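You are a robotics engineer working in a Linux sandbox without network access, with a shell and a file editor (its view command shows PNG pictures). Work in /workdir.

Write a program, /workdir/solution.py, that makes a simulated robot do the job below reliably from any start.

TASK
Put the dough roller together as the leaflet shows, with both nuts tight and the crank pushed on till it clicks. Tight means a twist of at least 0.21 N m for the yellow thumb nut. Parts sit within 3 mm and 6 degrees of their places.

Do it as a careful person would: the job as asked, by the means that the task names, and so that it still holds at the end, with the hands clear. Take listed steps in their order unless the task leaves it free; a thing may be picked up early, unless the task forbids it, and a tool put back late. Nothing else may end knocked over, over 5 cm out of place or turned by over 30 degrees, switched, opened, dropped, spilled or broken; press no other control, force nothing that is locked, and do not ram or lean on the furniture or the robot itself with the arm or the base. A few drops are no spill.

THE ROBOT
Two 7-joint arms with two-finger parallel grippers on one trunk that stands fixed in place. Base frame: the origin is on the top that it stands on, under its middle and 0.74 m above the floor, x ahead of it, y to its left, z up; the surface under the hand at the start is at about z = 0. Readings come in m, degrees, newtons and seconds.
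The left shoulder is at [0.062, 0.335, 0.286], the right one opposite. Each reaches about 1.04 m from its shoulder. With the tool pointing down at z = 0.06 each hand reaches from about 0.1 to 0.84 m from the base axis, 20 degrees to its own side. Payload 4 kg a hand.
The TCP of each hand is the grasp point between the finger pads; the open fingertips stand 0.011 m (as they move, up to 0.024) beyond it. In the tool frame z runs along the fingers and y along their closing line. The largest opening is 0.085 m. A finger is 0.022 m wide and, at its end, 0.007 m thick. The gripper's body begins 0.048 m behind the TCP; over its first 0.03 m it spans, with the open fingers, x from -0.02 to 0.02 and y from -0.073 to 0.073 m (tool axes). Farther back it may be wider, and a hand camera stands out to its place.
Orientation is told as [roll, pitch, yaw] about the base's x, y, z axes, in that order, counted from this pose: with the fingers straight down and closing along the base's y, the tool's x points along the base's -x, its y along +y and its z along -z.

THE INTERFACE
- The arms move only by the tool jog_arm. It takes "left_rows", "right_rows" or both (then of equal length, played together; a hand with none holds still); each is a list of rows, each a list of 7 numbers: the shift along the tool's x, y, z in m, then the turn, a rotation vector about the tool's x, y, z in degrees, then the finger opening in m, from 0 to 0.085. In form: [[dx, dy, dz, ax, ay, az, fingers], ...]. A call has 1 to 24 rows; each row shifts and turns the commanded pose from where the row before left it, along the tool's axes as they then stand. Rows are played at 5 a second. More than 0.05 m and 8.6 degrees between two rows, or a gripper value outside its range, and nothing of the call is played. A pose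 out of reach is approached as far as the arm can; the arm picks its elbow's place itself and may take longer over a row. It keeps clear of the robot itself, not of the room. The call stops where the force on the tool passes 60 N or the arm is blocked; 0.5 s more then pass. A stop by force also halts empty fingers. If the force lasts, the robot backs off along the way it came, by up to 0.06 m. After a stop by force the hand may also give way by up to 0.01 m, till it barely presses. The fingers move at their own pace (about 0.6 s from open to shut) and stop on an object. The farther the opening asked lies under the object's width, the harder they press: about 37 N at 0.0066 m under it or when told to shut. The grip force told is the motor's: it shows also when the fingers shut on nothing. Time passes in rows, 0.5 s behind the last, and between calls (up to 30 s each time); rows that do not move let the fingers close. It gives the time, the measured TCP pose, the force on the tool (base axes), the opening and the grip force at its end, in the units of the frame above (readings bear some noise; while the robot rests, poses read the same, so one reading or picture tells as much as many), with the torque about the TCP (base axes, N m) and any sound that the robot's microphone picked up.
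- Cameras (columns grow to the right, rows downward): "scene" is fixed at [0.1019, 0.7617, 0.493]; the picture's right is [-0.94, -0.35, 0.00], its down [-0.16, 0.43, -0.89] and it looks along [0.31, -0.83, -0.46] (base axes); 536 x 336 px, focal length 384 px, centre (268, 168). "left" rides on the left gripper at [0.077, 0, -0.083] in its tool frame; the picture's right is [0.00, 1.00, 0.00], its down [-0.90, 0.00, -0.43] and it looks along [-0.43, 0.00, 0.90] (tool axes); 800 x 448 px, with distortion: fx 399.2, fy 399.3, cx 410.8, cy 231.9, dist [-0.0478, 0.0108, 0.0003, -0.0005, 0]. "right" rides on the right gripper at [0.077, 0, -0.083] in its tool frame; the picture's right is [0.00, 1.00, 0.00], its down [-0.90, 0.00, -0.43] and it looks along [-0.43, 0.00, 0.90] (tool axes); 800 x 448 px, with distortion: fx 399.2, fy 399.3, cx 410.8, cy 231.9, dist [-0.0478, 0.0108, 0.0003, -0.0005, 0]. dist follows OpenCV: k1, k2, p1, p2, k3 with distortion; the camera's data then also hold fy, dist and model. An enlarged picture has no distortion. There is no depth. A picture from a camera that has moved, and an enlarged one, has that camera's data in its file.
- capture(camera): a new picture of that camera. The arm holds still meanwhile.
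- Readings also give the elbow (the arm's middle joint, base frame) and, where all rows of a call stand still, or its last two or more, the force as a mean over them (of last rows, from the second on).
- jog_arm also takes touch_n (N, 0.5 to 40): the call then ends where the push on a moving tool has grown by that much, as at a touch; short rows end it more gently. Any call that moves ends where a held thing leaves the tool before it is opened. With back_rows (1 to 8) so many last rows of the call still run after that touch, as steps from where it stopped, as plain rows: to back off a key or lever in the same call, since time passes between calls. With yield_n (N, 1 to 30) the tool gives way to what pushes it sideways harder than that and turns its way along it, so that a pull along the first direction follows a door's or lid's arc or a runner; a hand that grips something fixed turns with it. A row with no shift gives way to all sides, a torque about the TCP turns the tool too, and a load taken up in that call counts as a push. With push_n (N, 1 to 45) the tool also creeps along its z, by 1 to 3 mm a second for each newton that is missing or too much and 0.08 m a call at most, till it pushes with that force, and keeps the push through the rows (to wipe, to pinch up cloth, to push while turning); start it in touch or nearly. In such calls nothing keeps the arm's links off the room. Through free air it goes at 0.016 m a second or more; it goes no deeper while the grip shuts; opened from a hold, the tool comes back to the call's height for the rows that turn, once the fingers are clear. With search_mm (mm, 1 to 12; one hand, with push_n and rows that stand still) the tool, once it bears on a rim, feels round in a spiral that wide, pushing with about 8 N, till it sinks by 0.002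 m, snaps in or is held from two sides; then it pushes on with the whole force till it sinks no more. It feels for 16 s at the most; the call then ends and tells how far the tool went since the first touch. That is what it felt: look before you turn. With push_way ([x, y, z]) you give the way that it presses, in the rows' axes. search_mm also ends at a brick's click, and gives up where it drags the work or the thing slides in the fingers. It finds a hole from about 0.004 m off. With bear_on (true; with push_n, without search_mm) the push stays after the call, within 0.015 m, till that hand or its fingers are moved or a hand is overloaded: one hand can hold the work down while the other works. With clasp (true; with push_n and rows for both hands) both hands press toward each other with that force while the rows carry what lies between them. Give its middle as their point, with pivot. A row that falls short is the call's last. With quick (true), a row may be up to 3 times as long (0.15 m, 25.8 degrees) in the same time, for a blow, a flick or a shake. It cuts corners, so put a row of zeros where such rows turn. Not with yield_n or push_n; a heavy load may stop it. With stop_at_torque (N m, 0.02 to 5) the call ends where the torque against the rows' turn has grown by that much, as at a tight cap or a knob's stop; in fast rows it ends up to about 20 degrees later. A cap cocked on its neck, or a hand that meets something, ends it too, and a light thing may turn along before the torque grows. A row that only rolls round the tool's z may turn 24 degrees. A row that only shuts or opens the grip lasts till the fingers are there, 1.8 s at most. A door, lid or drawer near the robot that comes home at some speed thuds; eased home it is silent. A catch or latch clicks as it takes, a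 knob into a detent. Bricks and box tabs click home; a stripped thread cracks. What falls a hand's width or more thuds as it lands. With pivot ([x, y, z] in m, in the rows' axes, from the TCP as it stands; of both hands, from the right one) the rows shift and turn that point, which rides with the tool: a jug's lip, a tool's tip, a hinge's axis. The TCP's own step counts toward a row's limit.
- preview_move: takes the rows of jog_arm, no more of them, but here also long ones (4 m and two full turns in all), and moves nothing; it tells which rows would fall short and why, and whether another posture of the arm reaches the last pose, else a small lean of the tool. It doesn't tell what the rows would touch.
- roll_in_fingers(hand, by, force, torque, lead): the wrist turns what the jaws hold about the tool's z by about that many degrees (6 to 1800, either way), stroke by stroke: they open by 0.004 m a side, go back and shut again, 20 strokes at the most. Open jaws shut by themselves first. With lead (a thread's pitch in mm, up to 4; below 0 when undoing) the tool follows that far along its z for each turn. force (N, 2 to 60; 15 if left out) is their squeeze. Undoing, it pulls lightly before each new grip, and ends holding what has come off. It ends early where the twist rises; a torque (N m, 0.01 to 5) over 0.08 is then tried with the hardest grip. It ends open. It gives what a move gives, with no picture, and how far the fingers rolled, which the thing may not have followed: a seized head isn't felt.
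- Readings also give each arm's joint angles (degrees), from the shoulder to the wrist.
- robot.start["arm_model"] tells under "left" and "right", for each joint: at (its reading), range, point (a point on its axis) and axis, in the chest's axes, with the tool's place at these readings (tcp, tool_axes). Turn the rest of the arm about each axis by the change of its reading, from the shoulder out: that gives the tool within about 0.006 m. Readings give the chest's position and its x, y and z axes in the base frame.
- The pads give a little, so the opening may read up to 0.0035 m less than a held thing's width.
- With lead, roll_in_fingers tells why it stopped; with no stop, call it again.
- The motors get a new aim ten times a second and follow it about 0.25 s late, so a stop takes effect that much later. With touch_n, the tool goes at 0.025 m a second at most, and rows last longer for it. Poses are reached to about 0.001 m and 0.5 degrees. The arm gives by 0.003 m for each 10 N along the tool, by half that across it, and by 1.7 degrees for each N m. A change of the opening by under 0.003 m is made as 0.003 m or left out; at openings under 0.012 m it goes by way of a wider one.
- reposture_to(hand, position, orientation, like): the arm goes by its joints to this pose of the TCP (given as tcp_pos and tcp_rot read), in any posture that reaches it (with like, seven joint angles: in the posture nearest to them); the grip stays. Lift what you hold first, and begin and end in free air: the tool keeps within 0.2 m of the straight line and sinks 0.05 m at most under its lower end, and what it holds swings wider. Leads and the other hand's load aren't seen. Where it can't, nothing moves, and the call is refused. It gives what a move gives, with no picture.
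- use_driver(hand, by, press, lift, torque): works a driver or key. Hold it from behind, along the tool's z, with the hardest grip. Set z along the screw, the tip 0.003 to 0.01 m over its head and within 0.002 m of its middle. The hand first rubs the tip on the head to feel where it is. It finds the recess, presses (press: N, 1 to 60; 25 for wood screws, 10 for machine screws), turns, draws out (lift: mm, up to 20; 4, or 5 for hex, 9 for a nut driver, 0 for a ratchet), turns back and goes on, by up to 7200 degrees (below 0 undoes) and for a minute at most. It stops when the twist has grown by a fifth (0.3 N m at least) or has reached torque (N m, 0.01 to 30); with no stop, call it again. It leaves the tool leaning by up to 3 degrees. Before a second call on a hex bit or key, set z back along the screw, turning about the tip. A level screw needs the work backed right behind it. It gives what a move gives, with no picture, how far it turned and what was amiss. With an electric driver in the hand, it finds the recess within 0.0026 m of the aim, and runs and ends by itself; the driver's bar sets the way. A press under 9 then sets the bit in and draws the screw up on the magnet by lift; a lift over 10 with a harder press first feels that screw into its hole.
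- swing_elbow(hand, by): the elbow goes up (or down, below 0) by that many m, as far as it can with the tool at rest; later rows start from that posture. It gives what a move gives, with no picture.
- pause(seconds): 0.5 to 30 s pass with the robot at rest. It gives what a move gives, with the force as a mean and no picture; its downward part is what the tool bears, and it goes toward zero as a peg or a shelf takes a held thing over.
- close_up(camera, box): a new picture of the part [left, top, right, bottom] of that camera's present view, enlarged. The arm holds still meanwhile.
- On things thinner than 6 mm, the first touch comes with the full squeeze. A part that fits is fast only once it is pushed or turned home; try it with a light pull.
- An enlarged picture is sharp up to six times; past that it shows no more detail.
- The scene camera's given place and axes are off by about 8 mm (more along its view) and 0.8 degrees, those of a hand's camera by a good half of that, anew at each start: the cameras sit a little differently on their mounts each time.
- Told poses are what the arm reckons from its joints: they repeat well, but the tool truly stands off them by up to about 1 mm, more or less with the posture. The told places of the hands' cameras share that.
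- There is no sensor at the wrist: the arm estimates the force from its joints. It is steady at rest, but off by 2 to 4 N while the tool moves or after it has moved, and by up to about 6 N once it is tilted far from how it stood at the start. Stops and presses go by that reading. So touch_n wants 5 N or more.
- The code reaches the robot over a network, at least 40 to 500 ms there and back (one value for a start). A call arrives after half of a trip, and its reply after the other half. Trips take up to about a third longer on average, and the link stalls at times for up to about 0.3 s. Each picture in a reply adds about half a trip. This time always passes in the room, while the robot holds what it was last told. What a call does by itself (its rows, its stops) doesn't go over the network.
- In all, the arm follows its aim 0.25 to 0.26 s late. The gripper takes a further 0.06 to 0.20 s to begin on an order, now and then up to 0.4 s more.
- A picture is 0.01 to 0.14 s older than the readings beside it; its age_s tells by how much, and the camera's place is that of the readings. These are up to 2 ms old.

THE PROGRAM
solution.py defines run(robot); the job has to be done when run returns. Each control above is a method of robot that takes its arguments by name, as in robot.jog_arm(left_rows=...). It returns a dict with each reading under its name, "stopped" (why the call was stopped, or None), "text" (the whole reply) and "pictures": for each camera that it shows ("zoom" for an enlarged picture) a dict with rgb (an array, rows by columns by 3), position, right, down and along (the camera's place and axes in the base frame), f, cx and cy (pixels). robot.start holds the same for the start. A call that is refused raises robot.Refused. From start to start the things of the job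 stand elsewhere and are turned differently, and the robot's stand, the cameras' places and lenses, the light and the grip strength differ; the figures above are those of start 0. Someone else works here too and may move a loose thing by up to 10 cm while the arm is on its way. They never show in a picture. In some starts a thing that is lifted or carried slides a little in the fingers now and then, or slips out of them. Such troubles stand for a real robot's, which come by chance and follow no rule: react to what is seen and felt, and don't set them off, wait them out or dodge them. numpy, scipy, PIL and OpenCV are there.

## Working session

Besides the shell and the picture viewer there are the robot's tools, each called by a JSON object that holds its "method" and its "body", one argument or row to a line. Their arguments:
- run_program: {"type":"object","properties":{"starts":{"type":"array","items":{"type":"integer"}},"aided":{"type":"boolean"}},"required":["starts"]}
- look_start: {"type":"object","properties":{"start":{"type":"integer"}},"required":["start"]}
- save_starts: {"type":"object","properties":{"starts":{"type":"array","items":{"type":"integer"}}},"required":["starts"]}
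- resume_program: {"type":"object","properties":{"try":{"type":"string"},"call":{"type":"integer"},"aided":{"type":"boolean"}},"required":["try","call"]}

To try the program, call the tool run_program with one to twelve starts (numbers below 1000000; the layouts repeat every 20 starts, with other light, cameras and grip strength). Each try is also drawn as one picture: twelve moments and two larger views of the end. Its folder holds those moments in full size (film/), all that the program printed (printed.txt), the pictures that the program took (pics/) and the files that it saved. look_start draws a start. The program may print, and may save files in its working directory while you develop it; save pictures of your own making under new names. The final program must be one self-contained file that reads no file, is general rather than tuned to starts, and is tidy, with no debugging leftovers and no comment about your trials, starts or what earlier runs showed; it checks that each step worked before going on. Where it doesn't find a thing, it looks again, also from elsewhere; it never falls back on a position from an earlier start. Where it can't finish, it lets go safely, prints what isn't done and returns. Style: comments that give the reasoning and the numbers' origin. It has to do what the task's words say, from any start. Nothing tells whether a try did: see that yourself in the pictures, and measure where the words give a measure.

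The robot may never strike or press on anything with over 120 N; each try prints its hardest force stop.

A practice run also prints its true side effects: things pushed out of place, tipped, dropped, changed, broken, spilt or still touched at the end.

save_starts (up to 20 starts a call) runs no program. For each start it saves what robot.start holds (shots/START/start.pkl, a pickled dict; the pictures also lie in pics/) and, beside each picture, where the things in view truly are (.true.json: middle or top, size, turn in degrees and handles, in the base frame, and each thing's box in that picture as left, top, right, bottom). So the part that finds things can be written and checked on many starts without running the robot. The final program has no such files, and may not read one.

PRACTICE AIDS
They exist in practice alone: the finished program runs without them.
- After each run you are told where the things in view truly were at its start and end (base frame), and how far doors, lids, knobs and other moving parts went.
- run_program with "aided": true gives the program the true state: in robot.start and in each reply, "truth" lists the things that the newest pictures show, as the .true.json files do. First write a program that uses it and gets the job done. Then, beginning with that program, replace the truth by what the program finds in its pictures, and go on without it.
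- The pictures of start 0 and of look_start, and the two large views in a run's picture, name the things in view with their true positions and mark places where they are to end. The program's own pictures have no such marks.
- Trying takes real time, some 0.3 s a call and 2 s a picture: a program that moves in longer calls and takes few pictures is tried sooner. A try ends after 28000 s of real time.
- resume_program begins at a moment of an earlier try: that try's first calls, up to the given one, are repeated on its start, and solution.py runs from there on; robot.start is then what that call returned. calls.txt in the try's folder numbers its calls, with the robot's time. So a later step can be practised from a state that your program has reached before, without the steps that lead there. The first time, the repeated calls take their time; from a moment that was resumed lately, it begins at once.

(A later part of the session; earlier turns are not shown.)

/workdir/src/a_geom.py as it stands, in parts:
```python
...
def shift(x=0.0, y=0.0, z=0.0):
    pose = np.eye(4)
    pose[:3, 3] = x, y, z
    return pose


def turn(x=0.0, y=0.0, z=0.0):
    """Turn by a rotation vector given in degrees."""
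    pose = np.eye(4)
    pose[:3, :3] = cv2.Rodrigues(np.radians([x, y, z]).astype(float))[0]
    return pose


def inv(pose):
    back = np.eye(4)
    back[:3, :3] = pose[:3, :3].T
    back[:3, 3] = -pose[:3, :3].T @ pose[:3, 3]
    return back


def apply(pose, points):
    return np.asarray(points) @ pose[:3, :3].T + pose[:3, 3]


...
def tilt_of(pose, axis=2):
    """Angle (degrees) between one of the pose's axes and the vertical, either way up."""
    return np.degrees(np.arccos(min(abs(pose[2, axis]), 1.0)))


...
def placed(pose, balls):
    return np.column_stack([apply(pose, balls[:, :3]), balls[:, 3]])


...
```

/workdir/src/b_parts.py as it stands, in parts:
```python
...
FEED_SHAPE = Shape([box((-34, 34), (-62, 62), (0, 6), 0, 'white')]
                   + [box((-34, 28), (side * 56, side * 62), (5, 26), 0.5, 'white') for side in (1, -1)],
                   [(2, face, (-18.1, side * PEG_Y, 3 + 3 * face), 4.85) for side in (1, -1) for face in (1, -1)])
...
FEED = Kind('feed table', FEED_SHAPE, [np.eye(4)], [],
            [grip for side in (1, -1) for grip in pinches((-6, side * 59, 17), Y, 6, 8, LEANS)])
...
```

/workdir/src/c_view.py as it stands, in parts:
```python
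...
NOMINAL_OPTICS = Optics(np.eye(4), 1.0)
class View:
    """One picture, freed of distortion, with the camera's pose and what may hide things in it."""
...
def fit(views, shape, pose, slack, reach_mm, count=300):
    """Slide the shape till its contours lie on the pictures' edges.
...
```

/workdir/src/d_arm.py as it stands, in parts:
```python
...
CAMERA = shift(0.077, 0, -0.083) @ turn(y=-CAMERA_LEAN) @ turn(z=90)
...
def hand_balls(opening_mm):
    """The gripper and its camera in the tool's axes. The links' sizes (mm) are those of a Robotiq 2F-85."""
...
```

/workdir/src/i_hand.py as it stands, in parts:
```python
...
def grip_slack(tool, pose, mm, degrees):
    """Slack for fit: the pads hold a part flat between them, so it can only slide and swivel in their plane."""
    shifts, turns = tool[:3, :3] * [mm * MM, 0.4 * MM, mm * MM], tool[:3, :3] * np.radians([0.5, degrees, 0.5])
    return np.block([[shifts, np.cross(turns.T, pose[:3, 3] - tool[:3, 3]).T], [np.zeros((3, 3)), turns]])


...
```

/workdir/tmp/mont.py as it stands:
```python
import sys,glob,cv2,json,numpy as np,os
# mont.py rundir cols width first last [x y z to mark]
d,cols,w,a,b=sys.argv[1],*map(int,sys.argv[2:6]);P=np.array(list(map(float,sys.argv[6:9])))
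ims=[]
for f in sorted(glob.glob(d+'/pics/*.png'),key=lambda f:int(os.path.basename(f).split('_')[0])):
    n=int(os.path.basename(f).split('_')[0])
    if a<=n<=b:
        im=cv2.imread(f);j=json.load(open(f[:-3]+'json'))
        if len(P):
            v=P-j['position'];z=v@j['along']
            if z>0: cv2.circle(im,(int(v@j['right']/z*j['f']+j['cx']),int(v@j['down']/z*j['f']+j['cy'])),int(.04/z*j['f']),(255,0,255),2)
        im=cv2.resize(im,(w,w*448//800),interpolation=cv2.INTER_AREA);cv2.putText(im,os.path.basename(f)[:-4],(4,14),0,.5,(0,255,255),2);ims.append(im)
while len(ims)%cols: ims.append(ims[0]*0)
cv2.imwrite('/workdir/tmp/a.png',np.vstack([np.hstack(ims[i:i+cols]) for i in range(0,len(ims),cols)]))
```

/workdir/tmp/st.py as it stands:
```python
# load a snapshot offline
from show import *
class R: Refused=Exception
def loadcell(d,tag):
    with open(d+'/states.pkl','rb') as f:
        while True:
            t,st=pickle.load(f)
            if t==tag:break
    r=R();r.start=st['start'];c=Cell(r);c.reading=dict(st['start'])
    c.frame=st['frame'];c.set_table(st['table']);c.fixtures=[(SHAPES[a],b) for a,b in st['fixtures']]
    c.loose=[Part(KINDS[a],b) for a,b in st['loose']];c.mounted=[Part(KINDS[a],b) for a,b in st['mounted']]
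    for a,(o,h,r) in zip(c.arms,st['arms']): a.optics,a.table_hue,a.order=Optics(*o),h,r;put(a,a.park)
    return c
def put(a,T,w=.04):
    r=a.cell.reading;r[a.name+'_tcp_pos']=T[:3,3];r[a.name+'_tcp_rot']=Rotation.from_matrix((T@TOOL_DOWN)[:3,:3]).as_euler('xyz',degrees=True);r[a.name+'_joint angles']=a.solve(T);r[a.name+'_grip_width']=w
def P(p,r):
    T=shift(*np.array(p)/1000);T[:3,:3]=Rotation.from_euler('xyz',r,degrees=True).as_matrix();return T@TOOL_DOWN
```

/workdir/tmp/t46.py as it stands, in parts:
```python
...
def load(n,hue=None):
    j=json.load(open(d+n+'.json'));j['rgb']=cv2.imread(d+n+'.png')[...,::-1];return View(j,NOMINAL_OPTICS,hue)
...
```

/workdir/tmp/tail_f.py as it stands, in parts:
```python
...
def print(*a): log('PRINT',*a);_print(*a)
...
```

View /workdir/tmp/a.png

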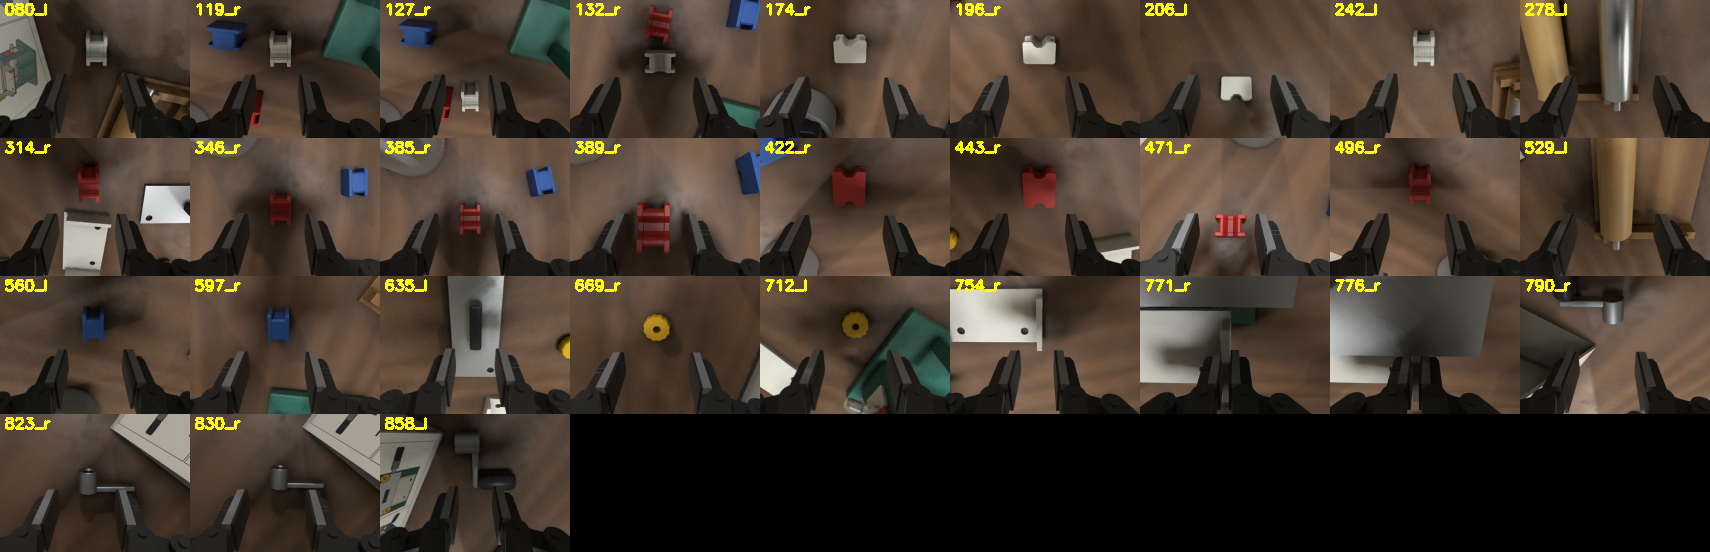

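{"method": "run_program", "body": {
  "starts": [400,520,521,522,523,524,525,526,527,528,529]
}}

```text
start 400: the program ran to its end; ended at 1424 s after 522 calls; force stops 0; side effects: none; picture: runs/039_start400/film.png
truly, at the start (base frame, m): white bearing block middle [0.478, 0.048, 0.013], turned 60.0 degrees; white bearing block middle [0.141, -0.175, 0.013], turned 20.0 degrees; red bearing block middle [0.195, 0.188, 0.021], turned -136.0 degrees; red bearing block middle [0.42, -0.23, 0.021], turned -102.0 degrees; blue bearing block middle [0.419, -0.515, 0.015], turned 158.0 degrees; steel roller middle [0.403, 0.21, 0.034], turned 13.0 degrees; wooden roller middle [0.478, 0.242, 0.034], turned 13.0 degrees; top plate middle [0.298, -0.367, 0.015], turned 10.0 degrees; feed table middle [0.469, -0.094, 0.013], turned -115.0 degrees; crank middle [0.556, -0.252, 0.012], turned -9.0 degrees; yellow thumb nut middle [0.491, -0.495, 0.009], turned 108.0 degrees; yellow thumb nut middle [0.48, -0.222, 0.009], turned -86.0 degrees; leaflet middle [0.648, 0.027, 0.133], turned -89.0 degrees; roller rest middle [0.439, 0.233, 0.018], turned -77.0 degrees; dough roller frame middle [0.315, -0.04, 0.084], turned -90.0 degrees
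truly, at the end (base frame, m): white bearing block middle [0.336, 0.036, 0.063], turned 90.0 degrees; white bearing block middle [0.336, -0.115, 0.063], turned 90.0 degrees; red bearing block middle [0.335, -0.115, 0.098], turned 90.0 degrees; red bearing block middle [0.335, 0.036, 0.098], turned -90.0 degrees; blue bearing block middle [0.335, -0.115, 0.134], turned -91.0 degrees; steel roller middle [0.336, -0.055, 0.076], turned -180.0 degrees; wooden roller middle [0.335, -0.04, 0.119], turned 177.0 degrees; top plate middle [0.335, -0.041, 0.165], turned 90.0 degrees; feed table middle [0.273, -0.04, 0.103], turned -90.0 degrees; crank middle [0.334, -0.179, 0.051], turned 180.0 degrees; yellow thumb nut middle [0.357, -0.115, 0.166], turned 64.0 degrees
Trouble: the right arm stopped on its way: stopped (right hand): the held thing left the tool; the commanded pose is now the measured one.
The dough roller is put together.

start 520: the program ran to its end; ended at 1363 s after 500 calls; force stops 0; side effects: none; picture: runs/039_start520/film.png
truly, at the start (base frame, m): white bearing block middle [0.478, 0.048, 0.013], turned 60.0 degrees; white bearing block middle [0.141, -0.175, 0.013], turned 20.0 degrees; red bearing block middle [0.195, 0.188, 0.021], turned -136.0 degrees; red bearing block middle [0.42, -0.23, 0.021], turned -102.0 degrees; blue bearing block middle [0.274, 0.334, 0.015], turned 27.0 degrees; blue bearing block middle [0.419, -0.516, 0.015], turned 158.0 degrees; steel roller middle [0.404, 0.21, 0.034], turned 13.0 degrees; wooden roller middle [0.478, 0.242, 0.034], turned 13.0 degrees; top plate middle [0.298, -0.367, 0.015], turned 10.0 degrees; feed table middle [0.469, -0.094, 0.013], turned -115.0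 degrees; crank middle [0.556, -0.252, 0.012], turned -9.0 degrees; yellow thumb nut middle [0.491, -0.495, 0.009], turned 108.0 degrees; yellow thumb nut middle [0.479, -0.222, 0.009], turned -86.0 degrees; leaflet middle [0.648, 0.026, 0.133], turned -89.0 degrees; roller rest middle [0.439, 0.233, 0.018], turned -77.0 degrees; dough roller frame middle [0.315, -0.04, 0.084], turned -90.0 degrees
truly, at the end (base frame, m): white bearing block middle [0.335, 0.035, 0.063], turned 90.0 degrees; white bearing block middle [0.334, -0.115, 0.063], turned 89.0 degrees; red bearing block middle [0.334, -0.115, 0.098], turned 89.0 degrees; red bearing block middle [0.336, 0.035, 0.098], turned -90.0 degrees; blue bearing block middle [0.335, -0.115, 0.134], turned -91.0 degrees; steel roller middle [0.334, -0.055, 0.076], turned 180.0 degrees; wooden roller middle [0.335, -0.04, 0.119], turned 176.0 degrees; top plate middle [0.335, -0.039, 0.165], turned -90.0 degrees; feed table middle [0.273, -0.04, 0.103], turned -90.0 degrees; crank middle [0.333, -0.179, 0.051], turned 179.0 degrees; yellow thumb nut middle [0.356, -0.115, 0.166], turned 92.0 degrees; yellow thumb nut middle [0.313, 0.035, 0.166], turned -99.0 degrees
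The dough roller is put together.

start 521: the program ran to its end; ended at 2177 s after 832 calls; force stops 0; side effects: none; picture: runs/039_start521/film.png
truly, at the start (base frame, m): white bearing block middle [0.069, 0.148, 0.013], turned 88.0 degrees; white bearing block middle [0.273, -0.437, 0.013], turned -46.0 degrees; red bearing block middle [0.084, 0.215, 0.021], turned -107.0 degrees; red bearing block middle [0.441, -0.478, 0.021], turned -37.0 degrees; blue bearing block middle [0.228, 0.09, 0.015], turned -125.0 degrees; blue bearing block middle [0.252, -0.342, 0.015], turned -51.0 degrees; steel roller middle [0.323, 0.127, 0.034], turned 6.0 degrees; wooden roller middle [0.401, 0.15, 0.034], turned 6.0 degrees; top plate middle [0.418, -0.329, 0.015], turned -6.0 degrees; feed table middle [0.133, -0.113, 0.013], turned -131.0 degrees; crank middle [0.544, -0.492, 0.012], turned -3.0 degrees; yellow thumb nut middle [0.463, -0.155, 0.009], turned -12.0 degrees; dough roller frame middle [0.315, -0.14, 0.084], turned -90.0 degrees; roller rest middle [0.361, 0.146, 0.018], turned -84.0 degrees; leaflet middle [0.624, -0.125, 0.133], turned -90.0 degrees
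truly, at the end (base frame, m): white bearing block middle [0.335, -0.215, 0.063], turned 90.0 degrees; white bearing block middle [0.335, -0.064, 0.063], turned -90.0 degrees; red bearing block middle [0.335, -0.064, 0.098], turned 90.0 degrees; red bearing block middle [0.335, -0.214, 0.098], turned 90.0 degrees; blue bearing block middle [0.335, -0.064, 0.134], turned 90.0 degrees; blue bearing block middle [0.335, -0.215, 0.134], turned 90.0 degrees; steel roller middle [0.335, -0.155, 0.076], turned 180.0 degrees; wooden roller middle [0.335, -0.139, 0.119], turned 3.0 degrees; top plate middle [0.335, -0.14, 0.164], turned 90.0 degrees; feed table middle [0.273, -0.141, 0.103], turned -90.0 degrees; crank middle [0.334, -0.279, 0.051], turned 179.0 degrees; yellow thumb nut middle [0.357, -0.215, 0.166], turned -98.0 degrees; yellow thumb nut middle [0.314, -0.065, 0.166], turned -42.0 degrees
Trouble: the right hand stopped short: stopped in row 7 (right hand): the held thing left the tool; the commanded pose is now the measured one.
Trouble: the right hand stopped short: stopped in row 5 (right hand): the held thing left the tool; the commanded pose is now the measured one.
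Trouble: the right arm stopped on its way: stopped (right hand): the held thing left the tool; the commanded pose is now the measured one.
Trouble: the right hand stopped short: stopped in row 7 (right hand): the held thing left the tool; the commanded pose is now the measured one.
Trouble: the right hand stopped short: stopped in row 5 (right hand): the held thing left the tool; the commanded pose is now the measured one.
Trouble: the right hand stopped short: stopped in row 6 (right hand): the held thing left the tool; the commanded pose is now the measured one.
The dough roller is put together.

start 522: the program ran to its end; ended at 1453 s after 542 calls; force stops 0; side effects: none; picture: runs/039_start522/film.png
truly, at the start (base frame, m): white bearing block middle [0.197, 0.353, 0.013], turned -118.0 degrees; white bearing block middle [0.358, -0.37, 0.013], turned 36.0 degrees; red bearing block middle [0.3, 0.311, 0.021], turned -100.0 degrees; red bearing block middle [0.46, -0.419, 0.021], turned 117.0 degrees; blue bearing block middle [0.165, 0.204, 0.015], turned 148.0 degrees; blue bearing block middle [0.453, -0.063, 0.015], turned 124.0 degrees; steel roller middle [0.389, 0.282, 0.034], turned 10.0 degrees; wooden roller middle [0.465, 0.31, 0.034], turned 10.0 degrees; top plate middle [0.309, -0.188, 0.015], turned -110.0 degrees; feed table middle [0.46, 0.077, 0.013], turned 96.0 degrees; crank middle [0.518, -0.279, 0.012], turned 27.0 degrees; yellow thumb nut middle [0.191, 0.049, 0.009], turned -69.0 degrees; yellow thumb nut middle [0.077, -0.206, 0.009], turned 169.0 degrees; roller rest middle [0.426, 0.303, 0.018], turned -80.0 degrees; leaflet middle [0.644, 0.06, 0.133], turned -90.0 degrees; dough roller frame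 middle [0.315, 0.06, 0.084], turned -90.0 degrees
truly, at the end (base frame, m): white bearing block middle [0.336, -0.015, 0.063], turned 90.0 degrees; white bearing block middle [0.336, 0.136, 0.063], turned 90.0 degrees; red bearing block middle [0.336, -0.015, 0.098], turned 90.0 degrees; red bearing block middle [0.335, 0.136, 0.098], turned 90.0 degrees; blue bearing block middle [0.335, -0.014, 0.134], turned 90.0 degrees; steel roller middle [0.335, 0.044, 0.076], turned -180.0 degrees; wooden roller middle [0.335, 0.06, 0.119], turned 176.0 degrees; top plate middle [0.335, 0.061, 0.165], turned -90.0 degrees; feed table middle [0.273, 0.061, 0.103], turned -90.0 degrees; crank middle [0.335, -0.08, 0.051], turned 179.0 degrees; yellow thumb nut middle [0.313, 0.135, 0.166], turned -84.0 degrees; yellow thumb nut middle [0.357, -0.015, 0.166], turned 142.0 degrees; roller rest middle [0.426, 0.303, 0.018], turned -80.0 degrees
The dough roller is put together.

start 523: the program ran to its end; ended at 2289 s after 818 calls; force stops 0; side effects: none; picture: runs/039_start523/film.png
truly, at the start (base frame, m): white bearing block middle [0.121, 0.106, 0.013], turned 128.0 degrees; white bearing block middle [0.091, -0.053, 0.013], turned -40.0 degrees; red bearing block middle [0.047, 0.12, 0.021], turned -46.0 degrees; red bearing block middle [0.064, -0.119, 0.021], turned -24.0 degrees; blue bearing block middle [0.168, 0.31, 0.015], turned 25.0 degrees; blue bearing block middle [0.191, -0.046, 0.015], turned 174.0 degrees; steel roller middle [0.27, 0.396, 0.034], turned -24.0 degrees; wooden roller middle [0.349, 0.377, 0.034], turned -24.0 degrees; top plate middle [0.26, -0.349, 0.015], turned 7.0 degrees; feed table middle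 [0.397, -0.082, 0.013], turned -91.0 degrees; crank middle [0.513, -0.188, 0.012], turned -16.0 degrees; yellow thumb nut middle [0.254, -0.133, 0.009], turned 13.0 degrees; yellow thumb nut middle [0.286, -0.035, 0.009], turned -128.0 degrees; dough roller frame middle [0.265, 0.11, 0.084], turned -90.0 degrees; roller rest middle [0.313, 0.393, 0.018], turned -114.0 degrees; leaflet middle [0.559, 0.147, 0.133], turned -90.0 degrees
truly, at the end (base frame, m): white bearing block middle [0.286, 0.034, 0.063], turned -90.0 degrees; white bearing block middle [0.285, 0.186, 0.063], turned -90.0 degrees; red bearing block middle [0.285, 0.186, 0.098], turned -90.0 degrees; red bearing block middle [0.285, 0.035, 0.098], turned -90.0 degrees; blue bearing block middle [0.285, 0.035, 0.134], turned -90.0 degrees; steel roller middle [0.285, 0.094, 0.076], turned -180.0 degrees; wooden roller middle [0.285, 0.109, 0.119], turned 176.0 degrees; top plate middle [0.285, 0.11, 0.165], turned 90.0 degrees; feed table middle [0.224, 0.111, 0.103], turned -90.0 degrees; crank middle [0.285, -0.03, 0.051], turned 179.0 degrees; yellow thumb nut middle [0.307, 0.035, 0.166], turned -27.0 degrees; yellow thumb nut middle [0.263, 0.185, 0.166], turned -32.0 degrees; roller rest middle [0.313, 0.393, 0.018], turned -114.0 degrees
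Trouble: the right hand stopped short: stopped in row 7 (right hand): the held thing left the tool; the commanded pose is now the measured one.
Trouble: the left arm stopped on its way: stopped (left hand): the held thing left the tool; the commanded pose is now the measured one.
Trouble: the left hand stopped short: stopped in row 6 (left hand): the held thing left the tool; the commanded pose is now the measured one.
Trouble: the left hand stopped short: stopped in row 6 (left hand): the held thing left the tool; the commanded pose is now the measured one.
The dough roller is put together.

start 524: the program ran to its end; ended at 1676 s after 558 calls; force stops 0; side effects: none; picture: runs/039_start524/film.png
truly, at the start (base frame, m): white bearing block middle [0.161, 0.273, 0.013], turned -22.0 degrees; white bearing block middle [0.167, 0.196, 0.013], turned 174.0 degrees; red bearing block middle [0.565, 0.357, 0.021], turned -34.0 degrees; red bearing block middle [0.128, 0.056, 0.021], turned -76.0 degrees; blue bearing block middle [0.116, 0.171, 0.015], turned 104.0 degrees; blue bearing block middle [0.432, -0.228, 0.015], turned 81.0 degrees; steel roller middle [0.334, 0.36, 0.034], turned 8.0 degrees; wooden roller middle [0.412, 0.385, 0.034], turned 7.0 degrees; top plate middle [0.345, -0.103, 0.015], turned -105.0 degrees; feed table middle [0.463, -0.033, 0.013], turned -86.0 degrees; crank middle [0.539, -0.236, 0.012], turned 0.0 degrees; yellow thumb nut middle [0.297, -0.316, 0.009], turned 70.0 degrees; yellow thumb nut middle [0.234, -0.181, 0.009], turned 12.0 degrees; dough roller frame middle [0.315, 0.11, 0.084], turned -90.0 degrees; roller rest middle [0.372, 0.38, 0.018], turned -83.0 degrees; leaflet middle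 [0.639, 0.041, 0.133], turned -91.0 degrees
truly, at the end (base frame, m): white bearing block middle [0.336, 0.035, 0.063], turned 90.0 degrees; white bearing block middle [0.335, 0.186, 0.063], turned 90.0 degrees; red bearing block middle [0.336, 0.186, 0.098], turned -90.0 degrees; red bearing block middle [0.335, 0.035, 0.098], turned 90.0 degrees; blue bearing block middle [0.335, 0.035, 0.134], turned -90.0 degrees; steel roller middle [0.335, 0.094, 0.076], turned -180.0 degrees; wooden roller middle [0.336, 0.11, 0.119], turned 176.0 degrees; top plate middle [0.335, 0.11, 0.165], turned -90.0 degrees; feed table middle [0.273, 0.111, 0.103], turned -90.0 degrees; crank middle [0.335, -0.03, 0.051], turned 179.0 degrees; yellow thumb nut middle [0.357, 0.035, 0.166], turned 44.0 degrees; yellow thumb nut middle [0.313, 0.185, 0.166], turned -10.0 degrees; roller rest middle [0.373, 0.381, 0.018], turned -83.0 degrees
The dough roller is put together.

start 525: the program ran to its end; ended at 1447 s after 550 calls; force stops 0; side effects: none; picture: runs/039_start525/film.png
truly, at the start (base frame, m): white bearing block middle [0.195, 0.19, 0.013], turned 43.0 degrees; white bearing block middle [0.136, -0.178, 0.013], turned 166.0 degrees; red bearing block middle [0.443, 0.104, 0.021], turned -101.0 degrees; red bearing block middle [0.202, -0.103, 0.021], turned -18.0 degrees; blue bearing block middle [0.233, 0.241, 0.015], turned -76.0 degrees; blue bearing block middle [0.111, -0.059, 0.015], turned -46.0 degrees; steel roller middle [0.342, 0.255, 0.034], turned 19.0 degrees; wooden roller middle [0.414, 0.294, 0.034], turned 19.0 degrees; top plate middle [0.321, -0.214, 0.015], turned 92.0 degrees; feed table middle [0.441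, -0.164, 0.013], turned -98.0 degrees; crank middle [0.551, -0.246, 0.012], turned -23.0 degrees; yellow thumb nut middle [0.246, -0.334, 0.009], turned 103.0 degrees; yellow thumb nut middle [0.24, -0.407, 0.009], turned 65.0 degrees; leaflet middle [0.637, 0.109, 0.133], turned -92.0 degrees; dough roller frame middle [0.315, 0.01, 0.084], turned -90.0 degrees; roller rest middle [0.376, 0.282, 0.018], turned -72.0 degrees
truly, at the end (base frame, m): white bearing block middle [0.335, 0.086, 0.063], turned -90.0 degrees; white bearing block middle [0.336, -0.065, 0.063], turned -90.0 degrees; red bearing block middle [0.335, 0.086, 0.098], turned -90.0 degrees; red bearing block middle [0.336, -0.065, 0.098], turned 90.0 degrees; blue bearing block middle [0.336, 0.086, 0.134], turned -90.0 degrees; blue bearing block middle [0.335, -0.066, 0.134], turned -90.0 degrees; steel roller middle [0.335, -0.005, 0.076], turned -180.0 degrees; wooden roller middle [0.336, 0.01, 0.119], turned 176.0 degrees; top plate middle [0.335, 0.01, 0.165], turned 90.0 degrees; feed table middle [0.273, 0.01, 0.103], turned -90.0 degrees; crank middle [0.335, -0.129, 0.051], turned 179.0 degrees; yellow thumb nut middle [0.314, 0.085, 0.166], turned 84.0 degrees; yellow thumb nut middle [0.357, -0.065, 0.166], turned 33.0 degrees; roller rest middle [0.376, 0.282, 0.018], turned -72.0 degrees
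The dough roller is put together.

start 526: the program ran to its end; ended at 1513 s after 608 calls; force stops 0; side effects: none; picture: runs/039_start526/film.png
truly, at the start (base frame, m): white bearing block middle [0.196, 0.257, 0.013], turned -141.0 degrees; white bearing block middle [0.116, 0.002, 0.013], turned -173.0 degrees; red bearing block middle [0.489, 0.313, 0.021], turned 164.0 degrees; red bearing block middle [0.076, -0.218, 0.021], turned -20.0 degrees; blue bearing block middle [0.19, -0.133, 0.015], turned -155.0 degrees; steel roller middle [0.311, 0.406, 0.034], turned 12.0 degrees; wooden roller middle [0.387, 0.437, 0.034], turned 12.0 degrees; top plate middle [0.359, -0.09, 0.015], turned -110.0 degrees; feed table middle [0.329, -0.28, 0.013], turned -87.0 degrees; crank middle [0.474, -0.145, 0.012], turned -1.0 degrees; yellow thumb nut middle [0.502, -0.034, 0.009], turned 150.0 degrees; yellow thumb nut middle [0.447, 0.164, 0.009], turned 117.0 degrees; roller rest middle [0.348, 0.429, 0.018], turned -78.0 degrees; leaflet middle [0.653, 0.14, 0.133], turned -90.0 degrees; dough roller frame middle [0.315, 0.16, 0.084], turned -90.0 degrees
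truly, at the end (base frame, m): white bearing block middle [0.336, 0.236, 0.063], turned -90.0 degrees; white bearing block middle [0.336, 0.084, 0.063], turned -90.0 degrees; red bearing block middle [0.335, 0.236, 0.098], turned -90.0 degrees; red bearing block middle [0.335, 0.085, 0.098], turned -90.0 degrees; blue bearing block middle [0.335, 0.085, 0.134], turned -90.0 degrees; steel roller middle [0.335, 0.145, 0.076], turned 180.0 degrees; wooden roller middle [0.335, 0.16, 0.119], turned 177.0 degrees; top plate middle [0.335, 0.16, 0.164], turned -90.0 degrees; feed table middle [0.272, 0.16, 0.103], turned -90.0 degrees; crank middle [0.335, 0.021, 0.051], turned 179.0 degrees; yellow thumb nut middle [0.356, 0.085, 0.166], turned 128.0 degrees; yellow thumb nut middle [0.313, 0.235, 0.166], turned 92.0 degrees; roller rest middle [0.347, 0.429, 0.018], turned -78.0 degrees
Trouble: the steel roller lies otherwise than it seemed.
Trouble: the blue block lies otherwise than it seemed.
Trouble: the crank stuck on its way in.
The dough roller is put together.

start 527: the program ran to its end; ended at 1745 s after 618 calls; force stops 0; side effects: none; picture: runs/039_start527/film.png
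truly, at the start (base frame, m): white bearing block middle [0.381, 0.163, 0.013], turned 21.0 degrees; white bearing block middle [0.134, 0.09, 0.013], turned 21.0 degrees; red bearing block middle [0.444, 0.295, 0.021], turned 96.0 degrees; red bearing block middle [0.063, 0.103, 0.021], turned 117.0 degrees; blue bearing block middle [0.063, 0.228, 0.015], turned -173.0 degrees; blue bearing block middle [0.122, -0.027, 0.015], turned -107.0 degrees; steel roller middle [0.257, 0.346, 0.034], turned -21.0 degrees; wooden roller middle [0.337, 0.331, 0.034], turned -21.0 degrees; top plate middle [0.278, -0.203, 0.015], turned 83.0 degrees; feed table middle [0.241, -0.055, 0.013], turned 178.0 degrees; crank middle [0.425, -0.248, 0.012], turned -17.0 degrees; yellow thumb nut middle [-0.009, -0.214, 0.009], turned -163.0 degrees; yellow thumb nut middle [0.138, -0.226, 0.009], turned 79.0 degrees; leaflet middle [0.597, 0.058, 0.133], turned -92.0 degrees; roller rest middle [0.3, 0.346, 0.018], turned -111.0 degrees; dough roller frame middle [0.265, 0.11, 0.084], turned -90.0 degrees
truly, at the end (base frame, m): white bearing block middle [0.285, 0.035, 0.063], turned -90.0 degrees; red bearing block middle [0.285, 0.035, 0.098], turned -90.0 degrees; steel roller middle [0.285, 0.096, 0.076], turned 1.0 degrees; top plate middle [0.285, 0.11, 0.164], turned 90.0 degrees; feed table middle [0.296, 0.527, 0.013], turned -91.0 degrees; crank middle [0.425, -0.248, 0.012], turned -17.0 degrees; yellow thumb nut middle [0.306, 0.035, 0.166], turned -68.0 degrees; yellow thumb nut middle [0.264, 0.185, 0.166], turned 170.0 degrees; roller rest middle [0.3, 0.346, 0.018], turned -111.0 degrees
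Trouble: the left arm stopped on its way: stopped (left hand): the held thing left the tool; the commanded pose is now the measured one.
Trouble: the feed table did not get to its seat.
Trouble: no clear way for the left hand.
Trouble: no clear way for the left hand.
Trouble: no clear way for the left hand.
Trouble: no clear way for the left hand.
Trouble: no clear way for the left hand.
Trouble: no clear way for the left hand.
Trouble: no clear way for the left hand.
Trouble: no clear way for the left hand.
Trouble: no clear way for the left hand.
Trouble: no clear way for the left hand.
Trouble: no clear way for the left hand.
Trouble: no clear way for the left hand.
Trouble: no clear way for the left hand.
Trouble: no clear way for the left hand.
Trouble: no clear way for the left hand.
Stopped: no clear way for the left hand. Not mounted: feed table, crank

start 528: the program ran to its end; ended at 1492 s after 559 calls; force stops 0; side effects: none; picture: runs/039_start528/film.png
truly, at the start (base frame, m): white bearing block middle [0.489, 0.085, 0.013], turned -33.0 degrees; white bearing block middle [0.439, -0.037, 0.013], turned 98.0 degrees; red bearing block middle [0.112, 0.149, 0.021], turned 128.0 degrees; red bearing block middle [0.214, -0.405, 0.021], turned -82.0 degrees; blue bearing block middle [0.538, 0.361, 0.015], turned -82.0 degrees; blue bearing block middle [0.251, -0.172, 0.015], turned -53.0 degrees; steel roller middle [0.313, 0.231, 0.034], turned 15.0 degrees; wooden roller middle [0.387, 0.265, 0.034], turned 14.0 degrees; top plate middle [0.363, -0.245, 0.015], turned -86.0 degrees; feed table middle [0.157, -0.105, 0.013], turned 67.0 degrees; crank middle [0.559, -0.301, 0.012], turned -25.0 degrees; yellow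 thumb nut middle [0.193, -0.266, 0.009], turned 141.0 degrees; yellow thumb nut middle [0.441, -0.135, 0.009], turned -127.0 degrees; leaflet middle [0.638, 0.036, 0.133], turned -90.0 degrees; roller rest middle [0.348, 0.255, 0.018], turned -76.0 degrees; dough roller frame middle [0.315, 0.01, 0.084], turned -90.0 degrees
truly, at the end (base frame, m): white bearing block middle [0.335, 0.086, 0.063], turned 90.0 degrees; white bearing block middle [0.336, -0.065, 0.063], turned 90.0 degrees; red bearing block middle [0.335, -0.065, 0.098], turned 90.0 degrees; blue bearing block middle [0.335, -0.065, 0.134], turned 90.0 degrees; steel roller middle [0.335, -0.005, 0.076], turned -180.0 degrees; wooden roller middle [0.335, 0.01, 0.119], turned 176.0 degrees; top plate middle [0.335, 0.011, 0.165], turned -90.0 degrees; feed table middle [0.273, 0.009, 0.103], turned -90.0 degrees; crank middle [0.335, -0.129, 0.051], turned 179.0 degrees; yellow thumb nut middle [0.357, -0.065, 0.166], turned 123.0 degrees; yellow thumb nut middle [0.313, 0.085, 0.166], turned -170.0 degrees; roller rest middle [0.348, 0.255, 0.018], turned -76.0 degrees
Trouble: the right hand stopped short: stopped in row 5 (right hand): the held thing left the tool; the commanded pose is now the measured one.
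Trouble: the right hand stopped short: stopped in row 5 (right hand): the held thing left the tool; the commanded pose is now the measured one.
The dough roller is put together.

start 529: the program ran to its end; ended at 1426 s after 503 calls; force stops 0; side effects: none; picture: runs/039_start529/film.png
truly, at the start (base frame, m): white bearing block middle [0.405, 0.372, 0.013], turned -10.0 degrees; white bearing block middle [0.212, -0.052, 0.013], turned -116.0 degrees; red bearing block middle [0.168, 0.391, 0.021], turned 138.0 degrees; red bearing block middle [0.3, 0.011, 0.021], turned -112.0 degrees; blue bearing block middle [0.421, 0.171, 0.015], turned 139.0 degrees; blue bearing block middle [0.088, -0.123, 0.015], turned 177.0 degrees; steel roller middle [0.246, 0.447, 0.034], turned -1.0 degrees; wooden roller middle [0.326, 0.461, 0.034], turned -1.0 degrees; top plate middle [0.288, -0.114, 0.015], turned -88.0 degrees; feed table middle [0.407, 0.006, 0.013], turned 95.0 degrees; crank middle [0.452, -0.198, 0.012], turned -6.0 degrees; yellow thumb nut middle [0.223, -0.142, 0.009], turned -179.0 degrees; yellow thumb nut middle [0.417, 0.109, 0.009], turned 118.0 degrees; leaflet middle [0.565, 0.156, 0.133], turned -92.0 degrees; dough roller frame middle [0.265, 0.16, 0.084], turned -90.0 degrees; roller rest middle [0.286, 0.461, 0.018], turned -91.0 degrees
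truly, at the end (base frame, m): white bearing block middle [0.285, 0.086, 0.063], turned 90.0 degrees; white bearing block middle [0.285, 0.236, 0.063], turned 90.0 degrees; red bearing block middle [0.285, 0.085, 0.098], turned 90.0 degrees; red bearing block middle [0.285, 0.236, 0.098], turned -90.0 degrees; blue bearing block middle [0.285, 0.086, 0.134], turned -90.0 degrees; steel roller middle [0.285, 0.145, 0.076], turned -180.0 degrees; wooden roller middle [0.285, 0.161, 0.119], turned 177.0 degrees; top plate middle [0.286, 0.159, 0.165], turned -90.0 degrees; feed table middle [0.223, 0.16, 0.103], turned -90.0 degrees; crank middle [0.285, 0.021, 0.051], turned 179.0 degrees; yellow thumb nut middle [0.307, 0.085, 0.166], turned 166.0 degrees; yellow thumb nut middle [0.263, 0.235, 0.166], turned 100.0 degrees; roller rest middle [0.286, 0.462, 0.018], turned -91.0 degrees
The dough roller is put together.
```

```bash
cd /workdir; d=runs/039_start527; tail -75 $d/calls.txt | awk '{printf "%s:%s:%s  ",$1,$2,substr($4,1,5)}'; echo; ls $d/pics | grep png | sort -n | tail -22 | tr '\n' ' '; a=$(ls $d/pics | grep png | sort -n | tail -16 | head -1 | cut -d_ -f1); python3 tmp/mont.py $d 4 400 $a 999
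```

```text
544:1295.1:jog_a  545:1296.7:jog_a  546:1298.5:pause  547:1298.7:close  548:1300.0:jog_a  549:1301.7:jog_a  550:1314.7:jog_a  551:1375.2:roll_  552:1435.3:roll_  553:1502.9:roll_  554:1515.2:roll_  555:1526.8:roll_  556:1528.4:jog_a  557:1531.6:repos  558:1533.4:pause  559:1533.5:close  560:1535.4:jog_a  561:1539.8:repos  562:1541.6:pause  563:1541.7:captu  564:1543.1:jog_a  565:1545.6:jog_a  566:1547.4:pause  567:1547.6:captu  568:1549.7:jog_a  569:1552.0:jog_a  570:1553.8:pause  571:1554.0:close  572:1557.7:repos  573:1560.6:repos  574:1562.4:pause  575:1562.6:close  576:1563.9:jog_a  577:1567.8:jog_a  578:1569.6:pause  579:1569.7:close  580:1570.3:captu  581:1571.2:jog_a  582:1572.2:jog_a  583:1573.0:jog_a  584:1574.2:jog_a  585:1576.0:pause  586:1576.9:jog_a  587:1578.9:jog_a  588:1580.4:repos  589:1583.6:repos  590:1587.3:repos  591:1590.3:repos  592:1593.2:repos  593:1595.0:pause  594:1595.2:captu  595:1602.6:captu  596:1609.8:captu  597:1617.3:captu  598:1624.5:captu  599:1631.7:captu  600:1639.1:captu  601:1646.6:captu  602:1653.1:captu  603:1660.3:captu  604:1667.8:captu  605:1674.8:captu  606:1682.3:captu  607:1689.5:captu  608:1697.2:captu  609:1704.7:captu  610:1717.5:jog_a  611:1723.0:jog_a  612:1728.4:jog_a  613:1731.2:jog_a  614:1732.5:jog_a  615:1737.9:jog_a  616:1739.2:jog_a  617:1742.2:repos  618:1745.1:repos  
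621_left.png 625_left.png 629_zoom.png 633_zoom.png 637_zoom.png 638_left.png 653_right.png 654_right.png 655_right.png 656_right.png 657_right.png 658_right.png 659_right.png 660_right.png 661_right.png 662_right.png 663_right.png 665_right.png 666_right.png 667_right.png 668_right.png 669_right.png 
```

View /workdir/tmp/a.png

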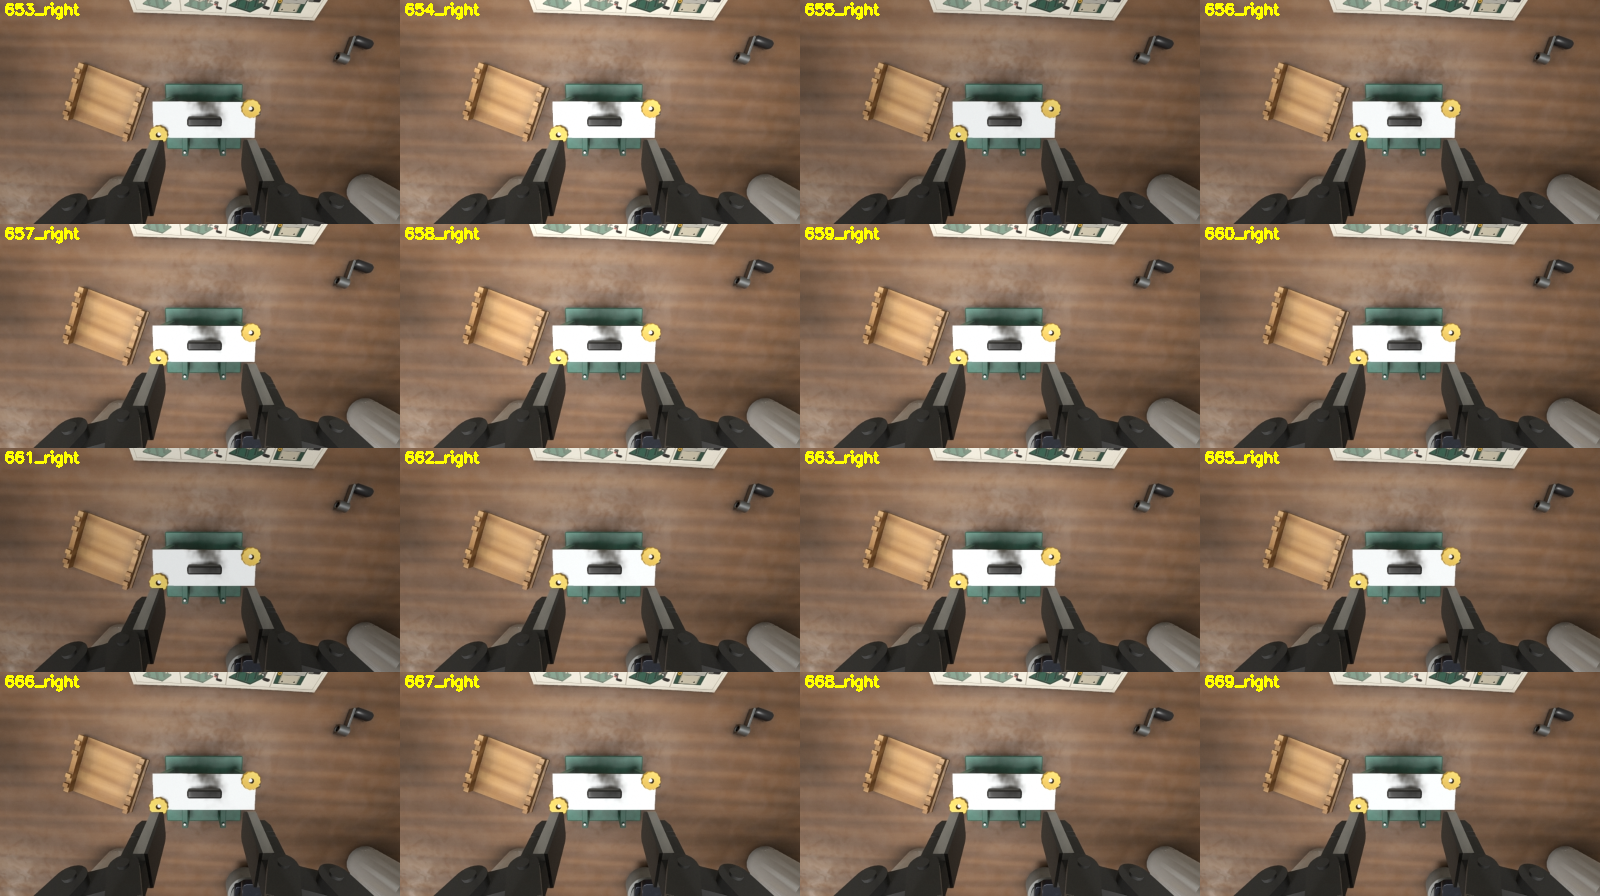

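```bash
cd /workdir; d=runs/039_start527; python3 tmp/mont.py $d 3 560 620 640; for n in 629_zoom 633_zoom 637_zoom 638_left; do python3 -c "
import json,numpy as np;j=json.load(open('$d/pics/$n.json'));print('$n',np.round(j['position'],4),np.round(j['along'],2),round(j['f']))"; done; cat runs/026_start129/printed.txt; grep -l -E 'did not get to its seat|stuck on its way' runs/0[23]*/printed.txt | xargs grep -E 'did not get|stuck' | sed 's/runs.//; s/.printed.txt//' | uniq -c
```

```text
629_zoom [ 0.1811 -0.1232  0.1955] [ 0.02  0.44 -0.9 ] 703
633_zoom [0.2673 0.0528 0.3002] [-0.43 -0.   -0.9 ] 506
637_zoom [0.2737 0.0522 0.2204] [-0.43  0.   -0.9 ] 500
638_left [0.2737 0.0522 0.2204] [-0.43  0.   -0.9 ] 399
Trouble: the white block lies otherwise than it seemed.
Trouble: the feed table stuck on its way in.
The dough roller is put together.
      3 023_start110:Trouble: the white block stuck on its way in.
      1 023_start111:Trouble: the white block stuck on its way in.
      1 026_start129:Trouble: the feed table stuck on its way in.
      1 039_start526:Trouble: the crank stuck on its way in.
      1 039_start527:Trouble: the feed table did not get to its seat.
```

View /workdir/tmp/a.png

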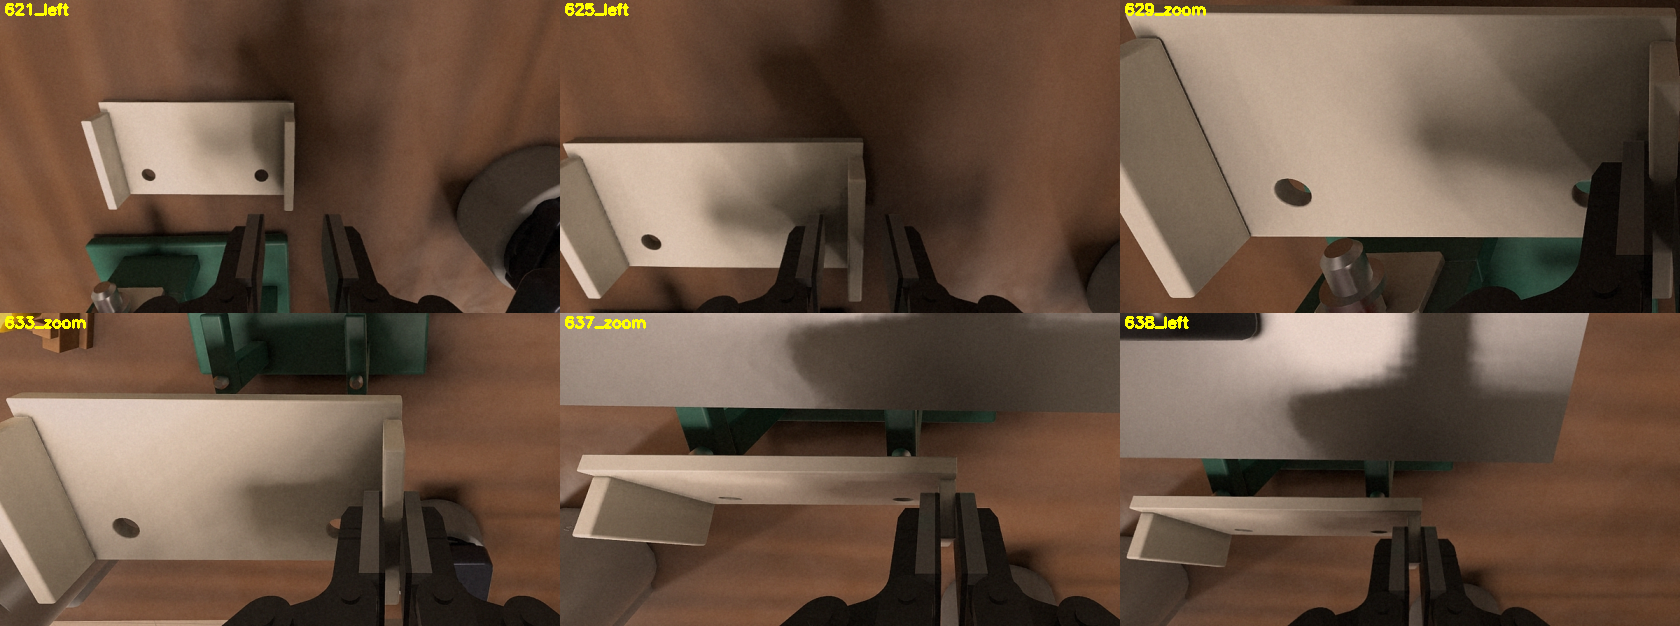

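```bash
cd /workdir; cat > tmp/t67.py <<'E'
from st import *
d='/workdir/runs/039_start527/pics/'
frame=shift(.265,.11)
for n in ('629_zoom','633_zoom','637_zoom','638_left'):
    p=json.load(open(d+n+'.json'));p['rgb']=cv2.imread(d+n+'.png')[...,::-1]
    v=View(p,NOMINAL_OPTICS,np.zeros(2));T=v.told@inv(CAMERA);B=placed(T,hand_balls(6));v.robot=B[np.linalg.norm(B[:,:3]-v.told[:3,3],axis=1)>B[:,3]+.02];v.screens=[]
    g=[g for g in FEED.grips if tilt_of(g.pose)<1];res=[]
    for gr in g:
        P0=T@inv(gr.pose)
        if n!='629_zoom' and (P0[0,0]<.9 or P0[1,3]<T[1,3]): continue
        for a in range(-80,81,8):
            for z in (0,.008,.016):
                S=T@shift(z=z)@turn(y=a)@shift(z=-z)@inv(gr.pose);pose,q=fit([v],FEED_SHAPE,S,grip_slack(T,S,4,5),5);res.append((q,pose))
    q,pose=max(res,key=lambda r:r[0]);C=apply(pose,FEED_SHAPE.corners)
    print(n,'q',round(q,2),'tcp',T[:3,3].round(3),'far edge up by',round(np.degrees(np.arcsin(pose[2,0]))),'deg; x max',C[:,0].max().round(4),'z',C[:,2].min().round(3),C[:,2].max().round(3),'y',C[:,1].min().round(3),C[:,1].max().round(3))
E
python3 tmp/t67.py
```

```text
629_zoom q 0.5 tcp [ 0.184 -0.046  0.113] far edge up by -4 deg; x max 0.3061 z 0.08 0.111 y -0.085 -0.011
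633_zoom q 0.5 tcp [0.19  0.053 0.217] far edge up by -4 deg; x max 0.2259 z 0.184 0.214 y 0.049 0.174
637_zoom q 0.64 tcp [0.196 0.052 0.138] far edge up by 56 deg; x max 0.2471 z 0.098 0.163 y 0.048 0.173
638_left q 0.62 tcp [0.196 0.052 0.138] far edge up by 57 deg; x max 0.2476 z 0.099 0.165 y 0.049 0.173
```

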